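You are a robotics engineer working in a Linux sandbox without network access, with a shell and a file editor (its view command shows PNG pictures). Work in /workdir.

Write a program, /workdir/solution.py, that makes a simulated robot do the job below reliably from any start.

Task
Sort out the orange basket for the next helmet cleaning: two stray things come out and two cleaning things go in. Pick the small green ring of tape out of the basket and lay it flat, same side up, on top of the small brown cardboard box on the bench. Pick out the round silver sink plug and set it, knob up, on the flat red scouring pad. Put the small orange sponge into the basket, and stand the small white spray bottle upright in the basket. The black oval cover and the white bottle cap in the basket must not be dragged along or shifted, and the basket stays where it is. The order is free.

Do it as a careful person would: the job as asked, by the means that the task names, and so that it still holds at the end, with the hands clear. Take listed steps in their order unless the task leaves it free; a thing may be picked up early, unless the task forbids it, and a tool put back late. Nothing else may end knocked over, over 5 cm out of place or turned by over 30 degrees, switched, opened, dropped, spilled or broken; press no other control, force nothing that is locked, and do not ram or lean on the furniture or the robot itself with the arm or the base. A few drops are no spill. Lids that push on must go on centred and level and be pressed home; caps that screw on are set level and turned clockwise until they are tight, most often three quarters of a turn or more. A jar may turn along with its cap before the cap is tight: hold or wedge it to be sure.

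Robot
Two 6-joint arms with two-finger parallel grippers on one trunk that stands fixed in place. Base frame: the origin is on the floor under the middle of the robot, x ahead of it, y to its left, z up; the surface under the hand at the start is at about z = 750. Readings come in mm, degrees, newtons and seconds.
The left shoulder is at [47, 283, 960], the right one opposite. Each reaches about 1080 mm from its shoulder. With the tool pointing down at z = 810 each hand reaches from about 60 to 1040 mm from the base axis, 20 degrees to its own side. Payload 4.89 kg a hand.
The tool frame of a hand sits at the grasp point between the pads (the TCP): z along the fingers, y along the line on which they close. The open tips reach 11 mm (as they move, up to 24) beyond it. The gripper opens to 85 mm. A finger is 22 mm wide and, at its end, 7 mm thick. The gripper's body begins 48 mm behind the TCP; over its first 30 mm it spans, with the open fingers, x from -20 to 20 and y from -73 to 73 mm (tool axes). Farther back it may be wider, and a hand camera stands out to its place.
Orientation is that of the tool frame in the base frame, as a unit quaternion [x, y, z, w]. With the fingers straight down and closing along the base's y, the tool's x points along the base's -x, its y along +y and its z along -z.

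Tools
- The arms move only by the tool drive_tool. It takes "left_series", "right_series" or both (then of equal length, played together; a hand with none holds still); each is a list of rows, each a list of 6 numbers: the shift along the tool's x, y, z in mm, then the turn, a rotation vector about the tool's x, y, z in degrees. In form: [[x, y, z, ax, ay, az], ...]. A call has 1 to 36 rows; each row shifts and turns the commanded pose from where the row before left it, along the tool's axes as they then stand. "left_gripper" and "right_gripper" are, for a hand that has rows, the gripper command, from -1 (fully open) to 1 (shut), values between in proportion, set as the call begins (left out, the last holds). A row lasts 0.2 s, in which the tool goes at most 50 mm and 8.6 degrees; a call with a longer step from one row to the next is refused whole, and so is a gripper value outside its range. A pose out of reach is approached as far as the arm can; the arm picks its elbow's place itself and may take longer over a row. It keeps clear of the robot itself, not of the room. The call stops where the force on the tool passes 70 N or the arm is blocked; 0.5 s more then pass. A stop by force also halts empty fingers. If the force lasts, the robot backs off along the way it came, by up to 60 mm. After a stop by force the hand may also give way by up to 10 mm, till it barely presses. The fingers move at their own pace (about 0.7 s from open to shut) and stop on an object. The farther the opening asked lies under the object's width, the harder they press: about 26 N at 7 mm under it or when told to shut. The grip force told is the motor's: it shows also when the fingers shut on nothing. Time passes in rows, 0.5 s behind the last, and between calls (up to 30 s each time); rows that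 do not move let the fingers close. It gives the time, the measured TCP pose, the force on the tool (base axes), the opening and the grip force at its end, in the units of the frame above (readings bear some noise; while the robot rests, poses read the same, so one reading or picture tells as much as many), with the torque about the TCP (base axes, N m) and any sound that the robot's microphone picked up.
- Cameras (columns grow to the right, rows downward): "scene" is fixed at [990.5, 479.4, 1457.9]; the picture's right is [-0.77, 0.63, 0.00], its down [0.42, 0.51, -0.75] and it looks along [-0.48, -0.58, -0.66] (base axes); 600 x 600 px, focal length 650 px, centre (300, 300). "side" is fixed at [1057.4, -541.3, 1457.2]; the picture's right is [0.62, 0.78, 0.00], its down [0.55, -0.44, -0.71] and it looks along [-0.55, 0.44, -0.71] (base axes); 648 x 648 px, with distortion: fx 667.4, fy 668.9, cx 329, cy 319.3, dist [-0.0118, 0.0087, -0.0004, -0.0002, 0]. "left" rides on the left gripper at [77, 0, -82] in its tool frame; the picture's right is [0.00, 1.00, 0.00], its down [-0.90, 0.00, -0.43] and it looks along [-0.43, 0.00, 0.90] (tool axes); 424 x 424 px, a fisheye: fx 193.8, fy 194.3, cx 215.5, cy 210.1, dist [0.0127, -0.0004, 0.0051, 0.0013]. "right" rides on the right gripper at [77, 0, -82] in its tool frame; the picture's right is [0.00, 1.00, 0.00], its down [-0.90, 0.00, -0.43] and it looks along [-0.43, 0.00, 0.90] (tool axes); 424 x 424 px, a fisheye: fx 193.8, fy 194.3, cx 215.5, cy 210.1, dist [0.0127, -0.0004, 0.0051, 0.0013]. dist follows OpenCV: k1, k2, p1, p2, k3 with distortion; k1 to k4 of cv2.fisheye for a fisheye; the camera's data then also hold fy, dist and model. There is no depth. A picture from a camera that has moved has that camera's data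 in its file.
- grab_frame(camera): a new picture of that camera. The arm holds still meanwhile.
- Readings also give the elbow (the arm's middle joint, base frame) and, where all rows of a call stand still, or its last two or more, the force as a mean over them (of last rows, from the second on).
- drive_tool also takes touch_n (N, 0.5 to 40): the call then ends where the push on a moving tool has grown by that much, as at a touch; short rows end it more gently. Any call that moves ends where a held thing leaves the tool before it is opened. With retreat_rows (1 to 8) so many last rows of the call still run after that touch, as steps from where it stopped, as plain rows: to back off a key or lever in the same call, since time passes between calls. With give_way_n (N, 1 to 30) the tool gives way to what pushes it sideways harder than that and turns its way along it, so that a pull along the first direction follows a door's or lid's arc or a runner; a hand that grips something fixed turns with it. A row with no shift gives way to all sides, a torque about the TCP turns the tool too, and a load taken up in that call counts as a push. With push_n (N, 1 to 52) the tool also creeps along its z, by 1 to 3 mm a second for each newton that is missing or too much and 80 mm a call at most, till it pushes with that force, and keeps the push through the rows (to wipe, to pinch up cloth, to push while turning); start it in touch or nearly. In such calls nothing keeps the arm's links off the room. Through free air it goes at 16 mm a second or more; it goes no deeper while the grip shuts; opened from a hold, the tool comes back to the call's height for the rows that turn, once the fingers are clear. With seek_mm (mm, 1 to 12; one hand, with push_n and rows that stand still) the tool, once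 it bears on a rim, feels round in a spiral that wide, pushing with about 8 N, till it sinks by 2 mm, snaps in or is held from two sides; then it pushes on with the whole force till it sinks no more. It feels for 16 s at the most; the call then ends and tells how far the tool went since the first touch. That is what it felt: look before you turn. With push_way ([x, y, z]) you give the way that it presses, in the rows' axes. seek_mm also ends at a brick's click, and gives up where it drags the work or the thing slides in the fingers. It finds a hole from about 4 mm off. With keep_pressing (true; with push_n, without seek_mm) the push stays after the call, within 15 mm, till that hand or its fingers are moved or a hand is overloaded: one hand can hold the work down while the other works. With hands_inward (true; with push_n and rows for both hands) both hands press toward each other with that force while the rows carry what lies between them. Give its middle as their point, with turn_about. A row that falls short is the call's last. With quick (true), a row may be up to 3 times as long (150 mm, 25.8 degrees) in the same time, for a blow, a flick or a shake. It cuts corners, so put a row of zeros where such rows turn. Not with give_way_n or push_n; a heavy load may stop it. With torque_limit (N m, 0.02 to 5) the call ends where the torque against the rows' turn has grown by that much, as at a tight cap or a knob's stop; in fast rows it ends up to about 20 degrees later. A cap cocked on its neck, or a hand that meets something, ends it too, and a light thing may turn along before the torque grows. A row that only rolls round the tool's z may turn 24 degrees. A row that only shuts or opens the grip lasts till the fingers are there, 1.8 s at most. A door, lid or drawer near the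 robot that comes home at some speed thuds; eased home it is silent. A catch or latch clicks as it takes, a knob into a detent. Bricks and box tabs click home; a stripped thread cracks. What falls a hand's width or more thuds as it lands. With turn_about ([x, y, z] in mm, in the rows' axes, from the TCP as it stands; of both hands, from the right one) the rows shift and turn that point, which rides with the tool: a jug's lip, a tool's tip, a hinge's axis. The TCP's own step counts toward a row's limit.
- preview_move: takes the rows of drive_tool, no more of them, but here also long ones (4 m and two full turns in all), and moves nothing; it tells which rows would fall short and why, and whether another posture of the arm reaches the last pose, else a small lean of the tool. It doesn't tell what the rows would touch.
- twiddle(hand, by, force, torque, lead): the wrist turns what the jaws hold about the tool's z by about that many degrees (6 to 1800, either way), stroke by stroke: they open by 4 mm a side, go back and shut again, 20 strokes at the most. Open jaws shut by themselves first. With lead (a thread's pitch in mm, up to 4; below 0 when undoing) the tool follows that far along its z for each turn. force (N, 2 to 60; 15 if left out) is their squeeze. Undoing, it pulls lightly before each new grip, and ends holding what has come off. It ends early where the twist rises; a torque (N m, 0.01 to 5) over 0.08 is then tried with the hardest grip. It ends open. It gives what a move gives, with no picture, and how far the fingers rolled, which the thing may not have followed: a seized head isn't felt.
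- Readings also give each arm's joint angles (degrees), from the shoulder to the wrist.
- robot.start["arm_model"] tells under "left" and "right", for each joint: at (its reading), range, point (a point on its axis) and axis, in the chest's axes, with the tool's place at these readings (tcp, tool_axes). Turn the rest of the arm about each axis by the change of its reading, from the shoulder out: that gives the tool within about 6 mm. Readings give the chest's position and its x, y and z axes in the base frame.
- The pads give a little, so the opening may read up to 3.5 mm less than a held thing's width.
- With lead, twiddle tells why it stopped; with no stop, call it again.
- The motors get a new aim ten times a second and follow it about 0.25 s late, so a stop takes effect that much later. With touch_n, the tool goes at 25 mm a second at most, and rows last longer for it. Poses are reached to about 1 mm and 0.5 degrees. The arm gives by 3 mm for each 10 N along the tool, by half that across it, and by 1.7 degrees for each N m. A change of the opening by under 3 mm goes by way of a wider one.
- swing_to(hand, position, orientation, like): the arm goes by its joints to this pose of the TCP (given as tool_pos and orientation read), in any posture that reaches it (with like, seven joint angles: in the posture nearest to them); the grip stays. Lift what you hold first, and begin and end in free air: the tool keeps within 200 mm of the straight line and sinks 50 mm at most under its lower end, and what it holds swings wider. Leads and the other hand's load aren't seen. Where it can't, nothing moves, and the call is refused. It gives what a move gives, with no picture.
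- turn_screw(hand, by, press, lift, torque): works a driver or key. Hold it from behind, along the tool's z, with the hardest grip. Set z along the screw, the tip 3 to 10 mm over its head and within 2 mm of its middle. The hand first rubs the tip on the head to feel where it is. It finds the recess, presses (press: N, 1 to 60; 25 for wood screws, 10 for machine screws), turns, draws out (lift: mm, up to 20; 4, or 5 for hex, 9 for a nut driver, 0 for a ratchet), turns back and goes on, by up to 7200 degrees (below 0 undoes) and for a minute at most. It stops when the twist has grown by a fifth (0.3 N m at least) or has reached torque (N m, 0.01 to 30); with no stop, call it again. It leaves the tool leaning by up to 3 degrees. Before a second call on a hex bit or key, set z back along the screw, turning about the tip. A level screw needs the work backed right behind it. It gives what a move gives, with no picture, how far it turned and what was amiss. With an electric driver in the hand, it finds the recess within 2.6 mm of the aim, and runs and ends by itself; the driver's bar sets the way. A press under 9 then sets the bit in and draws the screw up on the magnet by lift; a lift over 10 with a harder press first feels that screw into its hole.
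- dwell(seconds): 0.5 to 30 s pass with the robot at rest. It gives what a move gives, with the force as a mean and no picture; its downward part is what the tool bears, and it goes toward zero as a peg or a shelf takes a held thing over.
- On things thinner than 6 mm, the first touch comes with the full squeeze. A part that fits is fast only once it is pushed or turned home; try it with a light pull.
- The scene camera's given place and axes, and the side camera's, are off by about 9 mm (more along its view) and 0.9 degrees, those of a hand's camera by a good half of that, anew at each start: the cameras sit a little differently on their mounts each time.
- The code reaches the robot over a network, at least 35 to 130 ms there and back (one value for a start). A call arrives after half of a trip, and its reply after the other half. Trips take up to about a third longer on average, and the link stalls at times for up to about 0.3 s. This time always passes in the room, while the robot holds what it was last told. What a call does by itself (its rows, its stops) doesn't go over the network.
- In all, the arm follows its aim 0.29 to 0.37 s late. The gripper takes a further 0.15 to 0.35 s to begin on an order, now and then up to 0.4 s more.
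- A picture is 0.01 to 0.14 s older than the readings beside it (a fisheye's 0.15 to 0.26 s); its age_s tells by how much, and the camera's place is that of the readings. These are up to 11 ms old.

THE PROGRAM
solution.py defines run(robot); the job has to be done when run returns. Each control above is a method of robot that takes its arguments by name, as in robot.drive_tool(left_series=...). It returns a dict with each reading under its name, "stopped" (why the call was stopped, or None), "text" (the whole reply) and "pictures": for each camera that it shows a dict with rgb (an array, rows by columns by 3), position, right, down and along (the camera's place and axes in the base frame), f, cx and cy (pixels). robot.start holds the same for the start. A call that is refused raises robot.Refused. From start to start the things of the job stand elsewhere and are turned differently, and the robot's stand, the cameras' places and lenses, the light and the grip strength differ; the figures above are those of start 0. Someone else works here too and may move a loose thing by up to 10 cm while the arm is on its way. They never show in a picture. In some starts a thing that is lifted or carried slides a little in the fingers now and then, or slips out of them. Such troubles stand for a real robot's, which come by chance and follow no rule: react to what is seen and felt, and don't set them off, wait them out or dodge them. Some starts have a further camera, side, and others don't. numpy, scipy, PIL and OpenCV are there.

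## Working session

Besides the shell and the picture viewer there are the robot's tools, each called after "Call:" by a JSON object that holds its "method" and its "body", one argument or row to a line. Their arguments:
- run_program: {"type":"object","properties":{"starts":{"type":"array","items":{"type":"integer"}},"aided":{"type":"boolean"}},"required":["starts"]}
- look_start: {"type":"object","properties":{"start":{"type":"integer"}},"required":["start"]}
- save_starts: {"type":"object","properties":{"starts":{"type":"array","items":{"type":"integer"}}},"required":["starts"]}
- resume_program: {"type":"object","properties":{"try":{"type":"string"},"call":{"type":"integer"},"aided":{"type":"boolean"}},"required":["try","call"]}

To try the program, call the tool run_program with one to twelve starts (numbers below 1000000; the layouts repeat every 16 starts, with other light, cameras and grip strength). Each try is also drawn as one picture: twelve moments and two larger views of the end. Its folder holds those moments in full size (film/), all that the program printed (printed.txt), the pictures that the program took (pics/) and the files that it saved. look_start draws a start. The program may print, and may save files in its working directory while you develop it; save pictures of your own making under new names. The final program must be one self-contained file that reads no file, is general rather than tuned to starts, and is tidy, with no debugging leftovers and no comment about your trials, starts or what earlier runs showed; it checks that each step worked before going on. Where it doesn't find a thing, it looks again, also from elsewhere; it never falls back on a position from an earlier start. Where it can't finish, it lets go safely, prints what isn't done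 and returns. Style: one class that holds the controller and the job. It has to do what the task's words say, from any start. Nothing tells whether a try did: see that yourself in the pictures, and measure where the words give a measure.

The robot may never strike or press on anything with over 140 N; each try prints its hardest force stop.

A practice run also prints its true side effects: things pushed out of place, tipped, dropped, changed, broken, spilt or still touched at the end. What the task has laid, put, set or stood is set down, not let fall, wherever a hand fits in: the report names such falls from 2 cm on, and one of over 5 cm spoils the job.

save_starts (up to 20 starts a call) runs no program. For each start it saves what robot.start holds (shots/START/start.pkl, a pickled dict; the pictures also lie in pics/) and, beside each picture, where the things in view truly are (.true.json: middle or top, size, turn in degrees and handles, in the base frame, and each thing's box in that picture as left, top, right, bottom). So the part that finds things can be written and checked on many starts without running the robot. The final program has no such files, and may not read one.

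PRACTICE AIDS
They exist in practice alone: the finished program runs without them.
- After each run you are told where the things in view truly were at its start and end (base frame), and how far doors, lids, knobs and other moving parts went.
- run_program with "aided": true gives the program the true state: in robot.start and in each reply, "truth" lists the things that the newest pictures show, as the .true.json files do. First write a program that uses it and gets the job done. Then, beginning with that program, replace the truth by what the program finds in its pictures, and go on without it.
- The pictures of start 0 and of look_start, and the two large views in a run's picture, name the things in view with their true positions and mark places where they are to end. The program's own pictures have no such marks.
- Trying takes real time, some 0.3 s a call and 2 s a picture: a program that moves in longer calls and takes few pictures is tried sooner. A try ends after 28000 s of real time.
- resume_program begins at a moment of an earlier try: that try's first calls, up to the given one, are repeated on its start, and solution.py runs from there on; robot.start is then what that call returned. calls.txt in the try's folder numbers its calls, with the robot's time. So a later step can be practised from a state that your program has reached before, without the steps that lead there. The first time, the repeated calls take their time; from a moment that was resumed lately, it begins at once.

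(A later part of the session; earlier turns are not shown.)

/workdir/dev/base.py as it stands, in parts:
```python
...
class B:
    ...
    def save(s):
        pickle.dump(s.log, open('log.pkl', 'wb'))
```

Call:
{"method": "run_program", "body": {
  "starts": [412,413,414,415,400,401,402,403,404,405,406,407]
}}

```text
start 412: the program ran to its end; ended at 421 s after 177 calls; force stops 0; side effects: none; picture: runs/019_start412/film.png
truly, at the start (base frame, mm): insulating tape middle [534.0, -191.0, 763.0], turned 37.0 degrees; pivot kit box middle [714.0, -403.0, 770.0], turned 117.0 degrees; plug middle [621.0, -115.0, 767.0], turned 37.0 degrees; scouring pad middle [511.0, -412.0, 755.0], turned -3.0 degrees; orange applicator sponge middle [470.0, 250.0, 762.0]; basket top [558.0, -173.0, 754.0], turned 127.0 degrees; small white spray bottle middle [594.0, 424.0, 816.0], turned 130.0 degrees; spare pivot cover middle [480.0, -232.0, 758.0], turned 128.0 degrees; yellow oil bottle cap middle [570.0, -145.0, 763.0], turned 37.0 degrees; spray button middle [594.0, 424.0, 894.0], slid to -0.0 (shut 0.0, open 5.0); grey helmet visor middle [788.0, 293.0, 860.0], turned to -0.0 degrees (shut 0.0, open 75.0); orange basket middle [558.0, -173.0, 815.0], turned 127.0 degrees; grey helmet middle [788.0, 379.0, 879.0], turned 0.0 degrees; grey buffing cloth middle [867.0, -404.0, 759.0], its own corners [[820.0, -288.0, 758.0], [898.0, -506.0, 767.0], [830.0, -482.0, 761.0], [911.0, -271.0, 774.0]], 50% lying open; grey helmet right vent slider middle [734.0, 481.0, 957.0], slid to -0.0 (shut 0.0, open 9.0); paper cup middle [814.0, -77.0, 778.0], turned -90.0 degrees
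truly, at the end (base frame, mm): insulating tape middle [713.0, -403.0, 799.0], turned -12.0 degrees; pivot kit box middle [714.0, -403.0, 770.0], turned 117.0 degrees; plug middle [509.0, -412.0, 772.0], turned 37.0 degrees; scouring pad middle [511.0, -412.0, 754.0], turned -3.0 degrees; orange applicator sponge middle [528.0, -197.0, 766.0]; basket top [558.0, -173.0, 754.0], turned 127.0 degrees; small white spray bottle middle [595.0, -98.0, 820.0], turned 128.0 degrees; spare pivot cover middle [479.0, -232.0, 758.0], turned 128.0 degrees; yellow oil bottle cap middle [570.0, -145.0, 763.0], turned 37.0 degrees; grey helmet right vent slider middle [734.0, 481.0, 957.0], slid to -0.0 (shut 0.0, open 9.0)
truly, parts that move: spray button slides from 0 (shut) to 5 (open) mm: -0 at the start, -0 to -0 on the way, -0 at the end; grey helmet visor turns from 0 (shut) to 75 (open) degrees: -0 at the start, -0 to -0 on the way, -0 at the end; grey helmet right vent slider slides from 0 (shut) to 9 (open) mm: -0 at the start, -0 to -0 on the way, -0 at the end; red helmet visor turns from 0 (shut) to 75 (open) degrees: 39.6 at the start, 39.6 to 39.6 on the way, 39.6 at the end; white helmet visor turns from 0 (shut) to 75 (open) degrees: -0 at the start, -0 to -0 on the way, -0 at the end; black and yellow helmet visor turns from 0 (shut) to 75 (open) degrees: -0 at the start, -0 to -0 on the way, -0 at the end; grey helmet left vent slider slides from 0 (shut) to 9 (open) mm: -0 at the start, -0 to -0 on the way, -0 at the end; white helmet right vent slider slides from 0 (shut) to 9 (open) mm: -0 at the start, -0 to -0 on the way, -0 at the end
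Trouble with the bottle: the bottle slipped out of the fingers.

start 413: the program ran to its end; ended at 335 s after 155 calls; force stops 0; side effects: none; picture: runs/019_start413/film.png
truly, at the start (base frame, mm): insulating tape middle [512.0, -186.0, 763.0], turned 2.0 degrees; pivot kit box middle [767.0, -338.0, 770.0], turned -164.0 degrees; plug middle [627.0, -174.0, 767.0], turned 2.0 degrees; scouring pad middle [537.0, -413.0, 755.0], turned -31.0 degrees; orange applicator sponge middle [520.0, 250.0, 762.0]; basket top [542.0, -185.0, 754.0], turned 92.0 degrees; small white spray bottle middle [745.0, 12.0, 816.0], turned -74.0 degrees; spare pivot cover middle [444.0, -188.0, 758.0], turned 93.0 degrees; yellow oil bottle cap middle [567.0, -169.0, 763.0], turned 2.0 degrees; spray button middle [745.0, 12.0, 894.0], slid to -0.0 (shut 0.0, open 5.0); orange basket middle [542.0, -185.0, 815.0], turned 92.0 degrees; grey helmet visor middle [838.0, 293.0, 860.0], turned to -0.0 degrees (shut 0.0, open 75.0); paper cup middle [864.0, -77.0, 778.0], turned -90.0 degrees
truly, at the end (base frame, mm): insulating tape middle [766.0, -339.0, 799.0], turned -119.0 degrees; pivot kit box middle [767.0, -338.0, 770.0], turned -164.0 degrees; plug middle [536.0, -414.0, 772.0], turned 3.0 degrees; scouring pad middle [537.0, -413.0, 754.0], turned -31.0 degrees; orange applicator sponge middle [511.0, -188.0, 766.0]; basket top [542.0, -185.0, 754.0], turned 92.0 degrees; small white spray bottle middle [616.0, -184.0, 820.0], turned -97.0 degrees; spare pivot cover middle [444.0, -188.0, 758.0], turned 93.0 degrees; yellow oil bottle cap middle [567.0, -169.0, 763.0], turned 2.0 degrees
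truly, parts that move: spray button slides from 0 (shut) to 5 (open) mm: -0 at the start, -0 to -0 on the way, -0 at the end; grey helmet visor turns from 0 (shut) to 75 (open) degrees: -0 at the start, -0 to -0 on the way, -0 at the end; grey helmet right vent slider slides from 0 (shut) to 9 (open) mm: -0 at the start, -0 to -0 on the way, -0 at the end; white helmet visor turns from 0 (shut) to 75 (open) degrees: -0 at the start, -0 to -0 on the way, -0 at the end; black and yellow helmet visor turns from 0 (shut) to 75 (open) degrees: -0 at the start, -0 to -0 on the way, -0 at the end; white helmet left vent slider slides from 0 (shut) to 9 (open) mm: -0 at the start, -0 to -0 on the way, -0 at the end

start 414: the program ran to its end; ended at 360 s after 156 calls; force stops 0; side effects: none; picture: runs/019_start414/film.png
truly, at the start (base frame, mm): insulating tape middle [491.0, -29.0, 763.0], turned 15.0 degrees; pivot kit box middle [667.0, -349.0, 770.0], turned 150.0 degrees; plug middle [600.0, 10.0, 767.0], turned 15.0 degrees; scouring pad middle [492.0, -265.0, 755.0], turned -156.0 degrees; orange applicator sponge middle [520.0, 250.0, 762.0]; basket top [520.0, -21.0, 754.0], turned 105.0 degrees; small white spray bottle middle [430.0, 193.0, 816.0], turned -111.0 degrees; spare pivot cover middle [426.0, -47.0, 758.0], turned 106.0 degrees; yellow oil bottle cap middle [541.0, 0.0, 763.0], turned 15.0 degrees; spray button middle [430.0, 193.0, 894.0], slid to -0.0 (shut 0.0, open 5.0); grey helmet visor middle [838.0, 293.0, 860.0], turned to -0.0 degrees (shut 0.0, open 75.0); orange basket middle [520.0, -21.0, 815.0], turned 105.0 degrees; yellow polishing cloth middle [899.0, -217.0, 754.0], its own corners [[818.0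, -175.0, 753.0], [847.0, -179.0, 753.0], [978.0, -214.0, 757.0], [955.0, -163.0, 758.0]], 59% lying open; paper cup middle [864.0, -77.0, 778.0], turned -90.0 degrees; grey buffing cloth middle [917.0, -404.0, 759.0], its own corners [[870.0, -288.0, 758.0], [948.0, -506.0, 767.0], [879.0, -482.0, 761.0], [961.0, -271.0, 774.0]], 50% lying open; grey helmet middle [838.0, 378.0, 879.0], turned 0.0 degrees
truly, at the end (base frame, mm): insulating tape middle [667.0, -350.0, 799.0], turned 28.0 degrees; pivot kit box middle [667.0, -349.0, 770.0], turned 150.0 degrees; plug middle [494.0, -265.0, 772.0], turned 12.0 degrees; scouring pad middle [492.0, -265.0, 754.0], turned -156.0 degrees; orange applicator sponge middle [491.0, -31.0, 766.0]; basket top [520.0, -21.0, 754.0], turned 106.0 degrees; small white spray bottle middle [594.0, -6.0, 820.0], turned -97.0 degrees; spare pivot cover middle [426.0, -47.0, 758.0], turned 106.0 degrees; yellow oil bottle cap middle [541.0, 1.0, 763.0], turned 16.0 degrees
truly, parts that move: spray button slides from 0 (shut) to 5 (open) mm: -0 at the start, -0 to -0 on the way, -0 at the end; grey helmet visor turns from 0 (shut) to 75 (open) degrees: -0 at the start, -0 to -0 on the way, -0 at the end; grey helmet right vent slider slides from 0 (shut) to 9 (open) mm: -0 at the start, -0 to -0 on the way, -0 at the end; white helmet visor turns from 0 (shut) to 75 (open) degrees: -0 at the start, -0 to -0 on the way, -0 at the end

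start 415: the program ran to its end; ended at 323 s after 139 calls; force stops 0; side effects: none; picture: runs/019_start415/film.png
truly, at the start (base frame, mm): insulating tape middle [626.0, 20.0, 763.0], turned -68.0 degrees; pivot kit box middle [682.0, -372.0, 770.0], turned 129.0 degrees; plug middle [677.0, -84.0, 767.0], turned -68.0 degrees; scouring pad middle [497.0, -305.0, 755.0], turned -129.0 degrees; orange applicator sponge middle [520.0, 250.0, 762.0]; basket top [637.0, -8.0, 754.0], turned 22.0 degrees; small white spray bottle middle [626.0, 279.0, 816.0], turned -53.0 degrees; spare pivot cover middle [600.0, 83.0, 758.0], turned 23.0 degrees; yellow oil bottle cap middle [661.0, -27.0, 763.0], turned -68.0 degrees; spray button middle [626.0, 279.0, 894.0], slid to -0.0 (shut 0.0, open 5.0); orange basket middle [637.0, -8.0, 815.0], turned 22.0 degrees; grey helmet visor middle [838.0, 293.0, 860.0], turned to -0.0 degrees (shut 0.0, open 75.0); grey helmet middle [838.0, 378.0, 879.0], turned 0.0 degrees
truly, at the end (base frame, mm): insulating tape middle [683.0, -374.0, 799.0], turned -175.0 degrees; pivot kit box middle [682.0, -372.0, 770.0], turned 129.0 degrees; plug middle [496.0, -306.0, 772.0], turned -68.0 degrees; scouring pad middle [497.0, -305.0, 754.0], turned -129.0 degrees; orange applicator sponge middle [625.0, 25.0, 766.0]; basket top [637.0, -8.0, 754.0], turned 22.0 degrees; small white spray bottle middle [666.0, -80.0, 820.0], turned -131.0 degrees; spare pivot cover middle [600.0, 83.0, 758.0], turned 23.0 degrees; yellow oil bottle cap middle [661.0, -27.0, 763.0], turned -68.0 degrees
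truly, parts that move: spray button slides from 0 (shut) to 5 (open) mm: -0 at the start, -0 to -0 on the way, -0 at the end; grey helmet visor turns from 0 (shut) to 75 (open) degrees: -0 at the start, -0 to -0 on the way, -0 at the end; white helmet visor turns from 0 (shut) to 75 (open) degrees: -0 at the start, -0 to -0 on the way, -0 at the end; black and yellow helmet visor turns from 0 (shut) to 75 (open) degrees: -0 at the start, -0 to -0 on the way, -0 at the end; grey helmet right vent slider slides from 0 (shut) to 9 (open) mm: -0 at the start, -0 to -0 on the way, -0 at the end

start 400: the program ran to its end; ended at 368 s after 162 calls; force stops 0; side effects: none; picture: runs/019_start400/film.png
truly, at the start (base frame, mm): insulating tape middle [581.0, 69.0, 763.0], turned 0.0 degrees; pivot kit box middle [721.0, -378.0, 770.0], turned 18.0 degrees; plug middle [696.0, 78.0, 767.0], turned 0.0 degrees; scouring pad middle [514.0, -200.0, 755.0], turned 31.0 degrees; orange applicator sponge middle [520.0, 300.0, 762.0]; basket top [611.0, 69.0, 754.0], turned 90.0 degrees; small white spray bottle middle [412.0, 209.0, 816.0], turned -175.0 degrees; spare pivot cover middle [513.0, 68.0, 758.0], turned 91.0 degrees; yellow oil bottle cap middle [637.0, 84.0, 763.0], turned 0.0 degrees; spray button middle [412.0, 209.0, 894.0], slid to -0.0 (shut 0.0, open 5.0); grey helmet visor middle [838.0, 343.0, 860.0], turned to -0.0 degrees (shut 0.0, open 75.0); grey helmet middle [838.0, 428.0, 879.0], turned 0.0 degrees; orange basket middle [611.0, 69.0, 815.0], turned 90.0 degrees; yellow polishing cloth middle [899.0, -167.0, 754.0], its own corners [[818.0, -125.0, 753.0], [847.0, -129.0, 753.0], [978.0, -164.0, 757.0], [955.0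, -113.0, 758.0]], 59% lying open
truly, at the end (base frame, mm): insulating tape middle [720.0, -378.0, 799.0], turned 69.0 degrees; pivot kit box middle [721.0, -378.0, 770.0], turned 18.0 degrees; plug middle [514.0, -200.0, 772.0], turned -1.0 degrees; scouring pad middle [514.0, -200.0, 754.0], turned 31.0 degrees; orange applicator sponge middle [578.0, 43.0, 766.0]; basket top [611.0, 69.0, 754.0], turned 90.0 degrees; small white spray bottle middle [687.0, 68.0, 820.0], turned 170.0 degrees; spare pivot cover middle [513.0, 69.0, 758.0], turned 91.0 degrees; yellow oil bottle cap middle [637.0, 85.0, 763.0], turned 0.0 degrees
truly, parts that move: spray button slides from 0 (shut) to 5 (open) mm: -0 at the start, -0 to -0 on the way, -0 at the end; grey helmet visor turns from 0 (shut) to 75 (open) degrees: -0 at the start, -0 to -0 on the way, -0 at the end; white helmet visor turns from 0 (shut) to 75 (open) degrees: -0 at the start, -0 to -0 on the way, -0 at the end; black and yellow helmet visor turns from 0 (shut) to 75 (open) degrees: -0 at the start, -0 to -0 on the way, -0 at the end

start 401: the program ran to its end; ended at 319 s after 141 calls; force stops 0; side effects: none; picture: runs/019_start401/film.png
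truly, at the start (base frame, mm): insulating tape middle [621.0, -98.0, 763.0], turned -162.0 degrees; pivot kit box middle [791.0, -386.0, 770.0], turned 28.0 degrees; plug middle [515.0, -142.0, 767.0], turned -162.0 degrees; scouring pad middle [524.0, -496.0, 755.0], turned 86.0 degrees; orange applicator sponge middle [570.0, 200.0, 762.0]; basket top [593.0, -107.0, 754.0], turned -72.0 degrees; small white spray bottle middle [866.0, 14.0, 816.0], turned 33.0 degrees; spare pivot cover middle [686.0, -76.0, 758.0], turned -71.0 degrees; yellow oil bottle cap middle [573.0, -130.0, 763.0], turned -162.0 degrees; orange basket middle [593.0, -107.0, 815.0], turned -72.0 degrees; spray button middle [866.0, 14.0, 894.0], slid to -0.0 (shut 0.0, open 5.0); grey helmet visor middle [888.0, 243.0, 860.0], turned to -0.0 degrees (shut 0.0, open 75.0)
truly, at the end (base frame, mm): insulating tape middle [791.0, -387.0, 799.0], turned -98.0 degrees; pivot kit box middle [791.0, -386.0, 770.0], turned 28.0 degrees; plug middle [525.0, -497.0, 772.0], turned -104.0 degrees; scouring pad middle [524.0, -496.0, 754.0], turned 86.0 degrees; orange applicator sponge middle [622.0, -97.0, 766.0]; basket top [593.0, -107.0, 754.0], turned -72.0 degrees; small white spray bottle middle [564.0, -81.0, 820.0], turned 30.0 degrees; spare pivot cover middle [686.0, -77.0, 758.0], turned -71.0 degrees; yellow oil bottle cap middle [573.0, -129.0, 763.0], turned -162.0 degrees
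truly, parts that move: spray button slides from 0 (shut) to 5 (open) mm: -0 at the start, -0 to -0 on the way, -0 at the end; grey helmet visor turns from 0 (shut) to 75 (open) degrees: -0 at the start, -0 to -0 on the way, -0 at the end; red helmet visor turns from 0 (shut) to 75 (open) degrees: 39.6 at the start, 39.6 to 39.6 on the way, 39.6 at the end; grey helmet right vent slider slides from 0 (shut) to 9 (open) mm: -0 at the start, -0 to -0 on the way, -0 at the end; white helmet visor turns from 0 (shut) to 75 (open) degrees: -0 at the start, -0 to -0 on the way, -0 at the end; black and yellow helmet visor turns from 0 (shut) to 75 (open) degrees: -0 at the start, -0 to -0 on the way, -0 at the end

start 402: the program ran to its end; ended at 316 s after 139 calls; force stops 0; side effects: none; picture: runs/019_start402/film.png
truly, at the start (base frame, mm): insulating tape middle [551.0, 101.0, 763.0], turned -180.0 degrees; pivot kit box middle [531.0, -197.0, 770.0], turned 61.0 degrees; plug middle [436.0, 92.0, 767.0], turned -180.0 degrees; scouring pad middle [471.0, -418.0, 754.0], turned -128.0 degrees; orange applicator sponge middle [470.0, 250.0, 762.0]; basket top [521.0, 101.0, 754.0], turned -90.0 degrees; small white spray bottle middle [585.0, 263.0, 816.0], turned -180.0 degrees; spare pivot cover middle [619.0, 101.0, 758.0], turned -89.0 degrees; yellow oil bottle cap middle [495.0, 86.0, 763.0], turned -180.0 degrees; spray button middle [585.0, 263.0, 894.0], slid to -0.0 (shut 0.0, open 5.0); grey helmet visor middle [788.0, 293.0, 860.0], turned to -0.0 degrees (shut 0.0, open 75.0); grey helmet middle [788.0, 378.0, 879.0], turned 0.0 degrees; grey helmet right vent slider middle [734.0, 481.0, 957.0], slid to -0.0 (shut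 0.0, open 9.0); orange basket middle [521.0, 101.0, 815.0], turned -90.0 degrees; yellow polishing cloth middle [849.0, -217.0, 754.0], its own corners [[768.0, -175.0, 753.0], [797.0, -179.0, 753.0], [928.0, -214.0, 757.0], [905.0, -163.0, 758.0]], 59% lying open; paper cup middle [814.0, -77.0, 778.0], turned -90.0 degrees
truly, at the end (base frame, mm): insulating tape middle [531.0, -197.0, 799.0], turned 113.0 degrees; pivot kit box middle [531.0, -197.0, 770.0], turned 61.0 degrees; plug middle [470.0, -419.0, 772.0], turned 81.0 degrees; scouring pad middle [471.0, -418.0, 754.0], turned -128.0 degrees; orange applicator sponge middle [554.0, 101.0, 766.0]; basket top [521.0, 101.0, 754.0], turned -90.0 degrees; small white spray bottle middle [476.0, 134.0, 820.0], turned 3.0 degrees; spare pivot cover middle [619.0, 101.0, 758.0], turned -89.0 degrees; yellow oil bottle cap middle [495.0, 86.0, 763.0], turned -180.0 degrees; grey helmet right vent slider middle [734.0, 481.0, 957.0], slid to -0.0 (shut 0.0, open 9.0)
truly, parts that move: spray button slides from 0 (shut) to 5 (open) mm: -0 at the start, -0 to -0 on the way, -0 at the end; grey helmet visor turns from 0 (shut) to 75 (open) degrees: -0 at the start, -0 to -0 on the way, -0 at the end; grey helmet right vent slider slides from 0 (shut) to 9 (open) mm: -0 at the start, -0 to -0 on the way, -0 at the end; white helmet visor turns from 0 (shut) to 75 (open) degrees: -0 at the start, -0 to -0 on the way, -0 at the end; grey helmet left vent slider slides from 0 (shut) to 9 (open) mm: -0 at the start, -0 to -0 on the way, -0 at the end; black and yellow helmet visor turns from 0 (shut) to 75 (open) degrees: -0 at the start, -0 to -0 on the way, -0 at the end; red helmet visor turns from 0 (shut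) to 75 (open) degrees: 39.6 at the start, 39.6 to 39.6 on the way, 39.6 at the end

start 403: the program ran to its end; ended at 353 s after 155 calls; force stops 0; side effects: none; picture: runs/019_start403/film.png
truly, at the start (base frame, mm): insulating tape middle [591.0, 44.0, 763.0], turned 24.0 degrees; pivot kit box middle [741.0, -258.0, 770.0], turned -153.0 degrees; plug middle [692.0, 98.0, 767.0], turned 24.0 degrees; scouring pad middle [583.0, -195.0, 755.0], turned 170.0 degrees; orange applicator sponge middle [520.0, 300.0, 762.0]; basket top [618.0, 56.0, 754.0], turned 114.0 degrees; small white spray bottle middle [444.0, 301.0, 816.0], turned 153.0 degrees; spare pivot cover middle [528.0, 16.0, 758.0], turned 115.0 degrees; yellow oil bottle cap middle [636.0, 80.0, 763.0], turned 24.0 degrees; spray button middle [444.0, 301.0, 894.0], slid to -0.0 (shut 0.0, open 5.0); orange basket middle [618.0, 56.0, 815.0], turned 114.0 degrees; grey helmet visor middle [838.0, 343.0, 860.0], turned to -0.0 degrees (shut 0.0, open 75.0); grey helmet middle [838.0, 428.0, 879.0], turned 0.0 degrees; paper cup middle [864.0, -27.0, 778.0], turned -90.0 degrees
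truly, at the end (base frame, mm): insulating tape middle [740.0, -260.0, 799.0], turned 80.0 degrees; pivot kit box middle [741.0, -258.0, 770.0], turned -153.0 degrees; plug middle [584.0, -195.0, 772.0], turned 17.0 degrees; scouring pad middle [583.0, -195.0, 754.0], turned 170.0 degrees; orange applicator sponge middle [606.0, 24.0, 766.0]; basket top [618.0, 56.0, 754.0], turned 114.0 degrees; small white spray bottle middle [689.0, 80.0, 820.0], turned 149.0 degrees; spare pivot cover middle [528.0, 17.0, 758.0], turned 115.0 degrees; yellow oil bottle cap middle [636.0, 80.0, 763.0], turned 24.0 degrees
truly, parts that move: spray button slides from 0 (shut) to 5 (open) mm: -0 at the start, -0 to -0 on the way, -0 at the end; grey helmet visor turns from 0 (shut) to 75 (open) degrees: -0 at the start, -0 to -0 on the way, -0 at the end; red helmet visor turns from 0 (shut) to 75 (open) degrees: 39.6 at the start, 39.6 to 39.6 on the way, 39.6 at the end; grey helmet right vent slider slides from 0 (shut) to 9 (open) mm: -0 at the start, -0 to -0 on the way, -0 at the end; white helmet visor turns from 0 (shut) to 75 (open) degrees: -0 at the start, -0 to -0 on the way, -0 at the end; white helmet left vent slider slides from 0 (shut) to 9 (open) mm: -0 at the start, -0 to -0 on the way, -0 at the end

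start 404: the program ran to its end; ended at 318 s after 140 calls; force stops 0; side effects: none; picture: runs/019_start404/film.png
truly, at the start (base frame, mm): insulating tape middle [513.0, 44.0, 763.0], turned 87.0 degrees; pivot kit box middle [767.0, -356.0, 770.0], turned -111.0 degrees; plug middle [511.0, 159.0, 767.0], turned 87.0 degrees; scouring pad middle [569.0, -411.0, 755.0], turned -178.0 degrees; orange applicator sponge middle [520.0, 300.0, 762.0]; basket top [515.0, 74.0, 754.0], turned 177.0 degrees; small white spray bottle middle [753.0, 94.0, 816.0], turned 88.0 degrees; spare pivot cover middle [510.0, -24.0, 758.0], turned 178.0 degrees; yellow oil bottle cap middle [501.0, 101.0, 763.0], turned 87.0 degrees; spray button middle [753.0, 94.0, 894.0], slid to -0.0 (shut 0.0, open 5.0); grey helmet visor middle [838.0, 343.0, 860.0], turned to -0.0 degrees (shut 0.0, open 75.0); orange basket middle [515.0, 74.0, 815.0], turned 177.0 degrees; grey helmet middle [838.0, 428.0, 879.0], turned 0.0 degrees; grey helmet right vent slider middle [784.0, 531.0, 957.0], slid to -0.0 (shut 0.0, open 9.0); yellow polishing cloth middle [899.0, -167.0, 754.0], its own corners [[818.0, -125.0, 753.0], [847.0, -129.0, 753.0], [978.0, -164.0, 757.0], [955.0, -113.0, 758.0]], 59% lying open; grey buffing cloth middle [917.0, -354.0, 759.0], its own corners [[870.0, -238.0, 758.0], [948.0, -456.0, 767.0], [879.0, -432.0, 761.0], [961.0, -221.0, 774.0]], 50% lying open
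truly, at the end (base frame, mm): insulating tape middle [767.0, -356.0, 799.0], turned 120.0 degrees; pivot kit box middle [767.0, -356.0, 770.0], turned -111.0 degrees; plug middle [570.0, -411.0, 772.0], turned 77.0 degrees; scouring pad middle [569.0, -411.0, 754.0], turned -178.0 degrees; orange applicator sponge middle [520.0, 24.0, 766.0]; basket top [515.0, 74.0, 754.0], turned 177.0 degrees; small white spray bottle middle [525.0, 150.0, 820.0], turned -137.0 degrees; spare pivot cover middle [510.0, -24.0, 758.0], turned 178.0 degrees; yellow oil bottle cap middle [502.0, 101.0, 763.0], turned 87.0 degrees
truly, parts that move: spray button slides from 0 (shut) to 5 (open) mm: -0 at the start, -0 to -0 on the way, -0 at the end; grey helmet visor turns from 0 (shut) to 75 (open) degrees: -0 at the start, -0 to -0 on the way, -0 at the end; grey helmet right vent slider slides from 0 (shut) to 9 (open) mm: -0 at the start, -0 to -0 on the way, -0 at the end; white helmet visor turns from 0 (shut) to 75 (open) degrees: -0 at the start, -0 to -0 on the way, -0 at the end; white helmet left vent slider slides from 0 (shut) to 9 (open) mm: -0 at the start, -0 to -0 on the way, -0 at the end; black and yellow helmet visor turns from 0 (shut) to 75 (open) degrees: -0 at the start, -0 to -0 on the way, -0 at the end

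start 405: the program ran to its end; ended at 313 s after 140 calls; force stops 0; side effects: none; picture: runs/019_start405/film.png
truly, at the start (base frame, mm): insulating tape middle [539.0, 63.0, 763.0], turned -31.0 degrees; pivot kit box middle [612.0, -251.0, 770.0], turned 39.0 degrees; plug middle [642.0, 12.0, 767.0], turned -31.0 degrees; scouring pad middle [409.0, -295.0, 755.0], turned 39.0 degrees; orange applicator sponge middle [470.0, 300.0, 762.0]; basket top [565.0, 48.0, 754.0], turned 59.0 degrees; small white spray bottle middle [651.0, 245.0, 816.0], turned -88.0 degrees; spare pivot cover middle [481.0, 98.0, 758.0], turned 60.0 degrees; yellow oil bottle cap middle [595.0, 47.0, 763.0], turned -31.0 degrees; spray button middle [651.0, 245.0, 894.0], slid to -0.0 (shut 0.0, open 5.0); orange basket middle [565.0, 48.0, 815.0], turned 59.0 degrees; grey helmet visor middle [788.0, 343.0, 860.0], turned to -0.0 degrees (shut 0.0, open 75.0); grey helmet middle [788.0, 428.0, 879.0], turned 0.0 degrees; paper cup middle [814.0, -27.0, 778.0], turned -90.0 degrees
truly, at the end (base frame, mm): insulating tape middle [611.0, -251.0, 799.0], turned -88.0 degrees; pivot kit box middle [612.0, -251.0, 770.0], turned 39.0 degrees; plug middle [408.0, -295.0, 772.0], turned -56.0 degrees; scouring pad middle [409.0, -295.0, 754.0], turned 39.0 degrees; orange applicator sponge middle [540.0, 63.0, 766.0]; basket top [565.0, 48.0, 754.0], turned 59.0 degrees; small white spray bottle middle [639.0, 14.0, 820.0], turned -106.0 degrees; spare pivot cover middle [481.0, 98.0, 758.0], turned 60.0 degrees; yellow oil bottle cap middle [595.0, 48.0, 763.0], turned -31.0 degrees
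truly, parts that move: spray button slides from 0 (shut) to 5 (open) mm: -0 at the start, -0 to -0 on the way, -0 at the end; grey helmet visor turns from 0 (shut) to 75 (open) degrees: -0 at the start, -0 to -0 on the way, -0 at the end; grey helmet right vent slider slides from 0 (shut) to 9 (open) mm: -0 at the start, -0 to -0 on the way, -0 at the end; white helmet visor turns from 0 (shut) to 75 (open) degrees: -0 at the start, -0 to -0 on the way, -0 at the end; black and yellow helmet visor turns from 0 (shut) to 75 (open) degrees: -0 at the start, -0 to -0 on the way, -0 at the end; red helmet visor turns from 0 (shut) to 75 (open) degrees: 39.6 at the start, 39.6 to 39.6 on the way, 39.6 at the end

start 406: the program ran to its end; ended at 304 s after 140 calls; force stops 0; side effects: none; picture: runs/019_start406/film.png
truly, at the start (base frame, mm): insulating tape middle [524.0, -118.0, 763.0], turned 23.0 degrees; pivot kit box middle [692.0, -355.0, 770.0], turned 165.0 degrees; plug middle [627.0, -65.0, 767.0], turned 23.0 degrees; scouring pad middle [554.0, -405.0, 755.0], turned 100.0 degrees; orange applicator sponge middle [470.0, 250.0, 762.0]; basket top [552.0, -106.0, 754.0], turned 113.0 degrees; small white spray bottle middle [704.0, 93.0, 816.0], turned -144.0 degrees; spare pivot cover middle [462.0, -144.0, 758.0], turned 114.0 degrees; yellow oil bottle cap middle [570.0, -82.0, 763.0], turned 23.0 degrees; spray button middle [704.0, 93.0, 894.0], slid to -0.0 (shut 0.0, open 5.0); orange basket middle [552.0, -106.0, 815.0], turned 113.0 degrees; grey helmet visor middle [788.0, 293.0, 860.0], turned to -0.0 degrees (shut 0.0, open 75.0); grey helmet middle [788.0, 379.0, 879.0], turned 0.0 degrees; paper cup middle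 [814.0, -77.0, 778.0], turned -90.0 degrees; grey helmet right vent slider middle [734.0, 481.0, 957.0], slid to -0.0 (shut 0.0, open 9.0); grey buffing cloth middle [867.0, -404.0, 759.0], its own corners [[820.0, -288.0, 758.0], [898.0, -506.0, 767.0], [830.0, -482.0, 761.0], [911.0, -271.0, 774.0]], 50% lying open
truly, at the end (base frame, mm): insulating tape middle [694.0, -355.0, 799.0], turned 35.0 degrees; pivot kit box middle [692.0, -355.0, 770.0], turned 165.0 degrees; plug middle [555.0, -403.0, 772.0], turned 23.0 degrees; scouring pad middle [554.0, -405.0, 754.0], turned 100.0 degrees; orange applicator sponge middle [521.0, -122.0, 766.0]; basket top [552.0, -106.0, 754.0], turned 113.0 degrees; small white spray bottle middle [623.0, -76.0, 820.0], turned -93.0 degrees; spare pivot cover middle [462.0, -144.0, 758.0], turned 114.0 degrees; yellow oil bottle cap middle [570.0, -82.0, 763.0], turned 23.0 degrees
truly, parts that move: spray button slides from 0 (shut) to 5 (open) mm: -0 at the start, -0 to -0 on the way, -0 at the end; grey helmet visor turns from 0 (shut) to 75 (open) degrees: -0 at the start, -0 to -0 on the way, -0 at the end; grey helmet right vent slider slides from 0 (shut) to 9 (open) mm: -0 at the start, -0 to -0 on the way, -0 at the end; red helmet visor turns from 0 (shut) to 75 (open) degrees: 39.6 at the start, 39.6 to 39.6 on the way, 39.6 at the end; white helmet visor turns from 0 (shut) to 75 (open) degrees: -0 at the start, -0 to -0 on the way, -0 at the end; black and yellow helmet visor turns from 0 (shut) to 75 (open) degrees: -0 at the start, -0 to -0 on the way, -0 at the end

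start 407: the program ran to its end; ended at 309 s after 139 calls; force stops 0; side effects: none; picture: runs/019_start407/film.png
truly, at the start (base frame, mm): insulating tape middle [633.0, 83.0, 763.0], turned -160.0 degrees; pivot kit box middle [707.0, -248.0, 770.0], turned 137.0 degrees; plug middle [528.0, 36.0, 767.0], turned -160.0 degrees; scouring pad middle [513.0, -237.0, 755.0], turned -2.0 degrees; orange applicator sponge middle [520.0, 300.0, 762.0]; basket top [605.0, 73.0, 754.0], turned -70.0 degrees; small white spray bottle middle [647.0, 254.0, 816.0], turned 1.0 degrees; spare pivot cover middle [697.0, 106.0, 758.0], turned -69.0 degrees; yellow oil bottle cap middle [586.0, 50.0, 763.0], turned -160.0 degrees; spray button middle [647.0, 254.0, 894.0], slid to -0.0 (shut 0.0, open 5.0); grey helmet visor middle [838.0, 343.0, 860.0], turned to -0.0 degrees (shut 0.0, open 75.0); orange basket middle [605.0, 73.0, 815.0], turned -70.0 degrees; grey helmet right vent slider middle [784.0, 531.0, 957.0], slid to -0.0 (shut 0.0, open 9.0); grey helmet middle [838.0, 428.0, 879.0], turned 0.0 degrees; chin strap ring middle [901.0, 295.0, 755.0], turned -90.0 degrees; paper cup middle [864.0, -27.0, 778.0], turned -90.0 degrees
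truly, at the end (base frame, mm): insulating tape middle [706.0, -248.0, 799.0], turned -170.0 degrees; pivot kit box middle [707.0, -248.0, 770.0], turned 137.0 degrees; plug middle [512.0, -236.0, 772.0], turned -95.0 degrees; scouring pad middle [513.0, -238.0, 754.0], turned -2.0 degrees; orange applicator sponge middle [635.0, 85.0, 766.0]; basket top [605.0, 73.0, 754.0], turned -70.0 degrees; small white spray bottle middle [573.0, 105.0, 820.0], turned -175.0 degrees; spare pivot cover middle [697.0, 106.0, 758.0], turned -69.0 degrees; yellow oil bottle cap middle [585.0, 50.0, 763.0], turned -160.0 degrees
truly, parts that move: spray button slides from 0 (shut) to 5 (open) mm: -0 at the start, -0 to -0 on the way, -0 at the end; grey helmet visor turns from 0 (shut) to 75 (open) degrees: -0 at the start, -0 to -0 on the way, -0 at the end; grey helmet right vent slider slides from 0 (shut) to 9 (open) mm: -0 at the start, -0 to -0 on the way, -0 at the end; white helmet visor turns from 0 (shut) to 75 (open) degrees: -0 at the start, -0 to -0 on the way, -0 at the end; red helmet visor turns from 0 (shut) to 75 (open) degrees: 39.6 at the start, 39.6 to 39.6 on the way, 39.6 at the end
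```

```bash
cd /workdir; ls runs/019_start412/film; cat runs/019_start*/printed.txt; python3 - <<'E'
from PIL import Image, ImageDraw
import glob
ds=sorted(glob.glob('runs/019_start*'))
s=400;cols=4
M=Image.new('RGB',(cols*s,3*s))
for i,d in enumerate(ds):
    fs=sorted(glob.glob(d+'/film/*.png'))
    im=Image.open(fs[-1]).convert('RGB').resize((s,s));ImageDraw.Draw(im).text((3,3),d[-3:]+' '+fs[-1].split('/')[-1],fill=(255,255,0));M.paste(im,((i%cols)*s,(i//cols)*s))
M.save('out/ends019.png')
E
```

```text
00_0s.png
01_26s.png
02_52s.png
03_74s.png
04_100s.png
05_126s.png
06_161s.png
07_197s.png
08_248s.png
09_293s.png
10_372s.png
11_421s.png
Trouble with the bottle: the bottle slipped out of the fingers.
```

View /workdir/out/ends019.png

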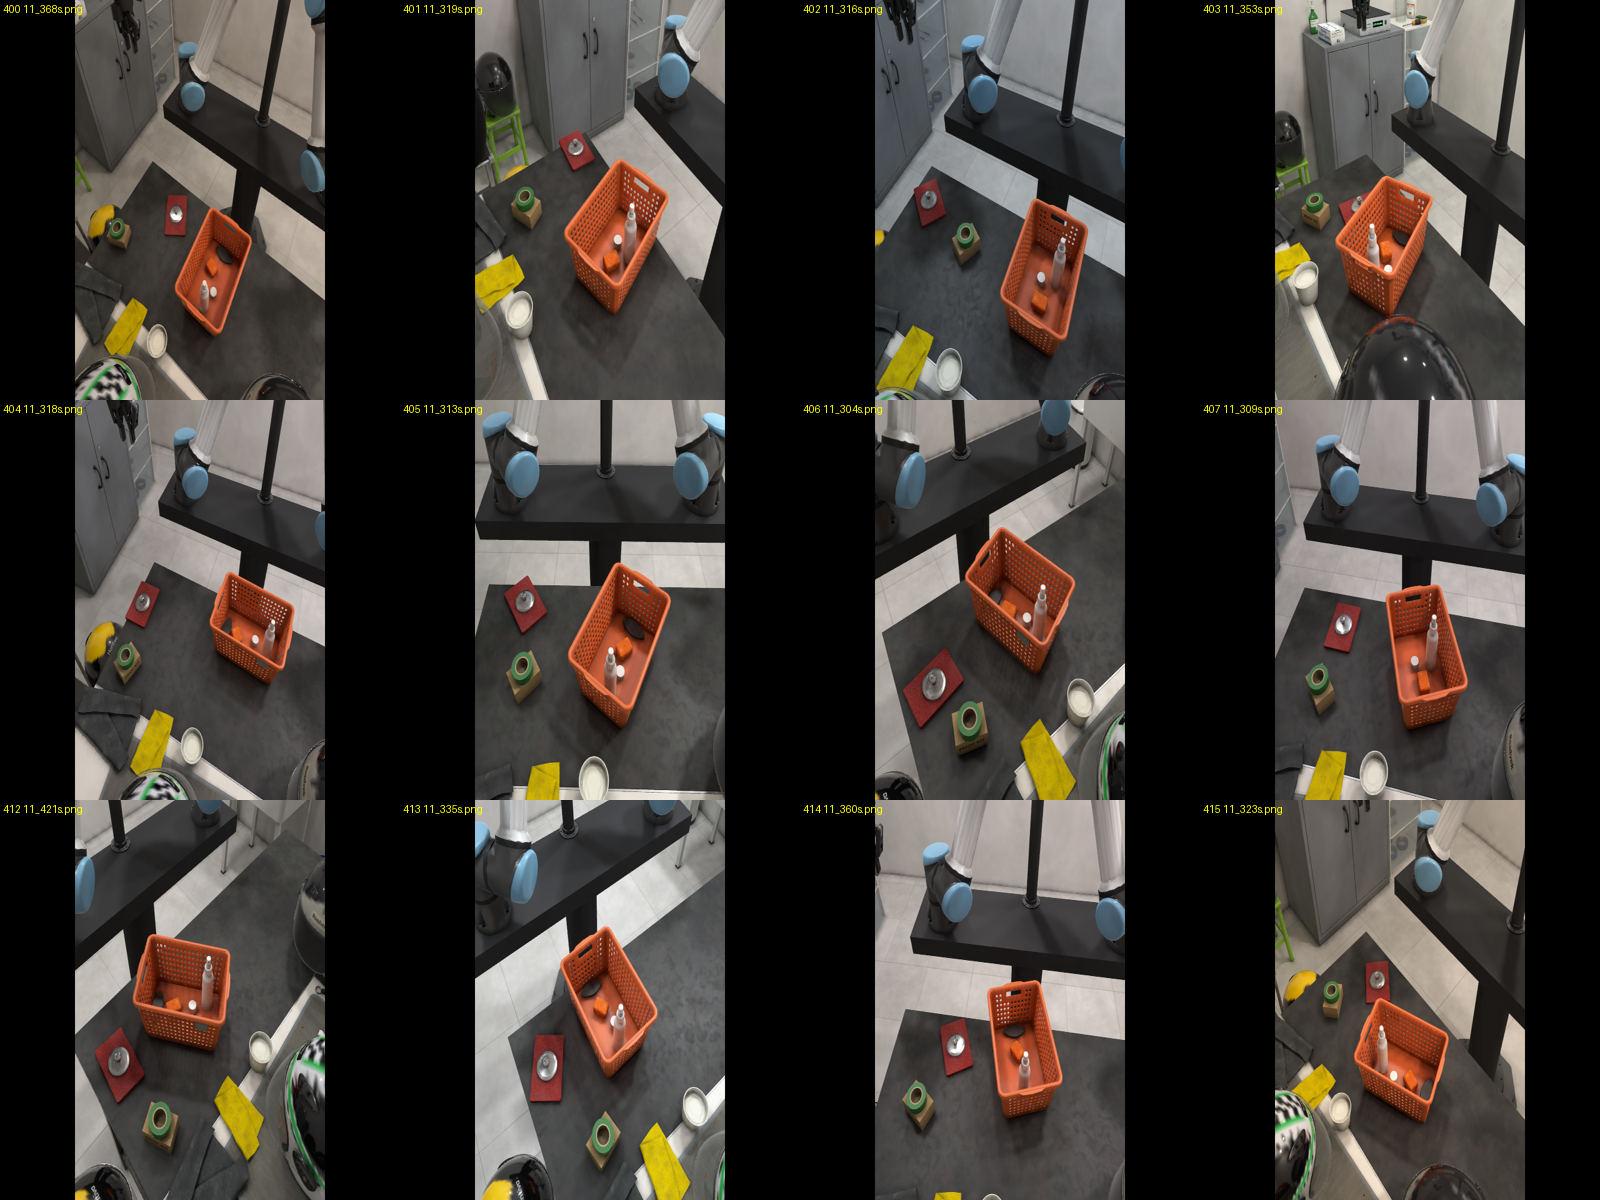

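```bash
cd /workdir && python3 - <<'E'
from PIL import Image, ImageDraw
import json,glob,numpy as np
ps=[p for p in sorted(glob.glob('runs/019_start412/pics/*.png')) if int(p.split('/')[-1][:3])>=120]
ps=ps[:24]
n=len(ps);cols=6;s=260
M=Image.new('RGB',(cols*s,-(-n//cols)*s))
for i,p in enumerate(ps):
    im=Image.open(p).convert('RGB').resize((s,s));ImageDraw.Draw(im).text((3,3),p.split('/')[-1][:5],fill=(255,255,0));M.paste(im,((i%cols)*s,(i//cols)*s))
M.save('out/s412.png')
E
```

```text
(no output)
```

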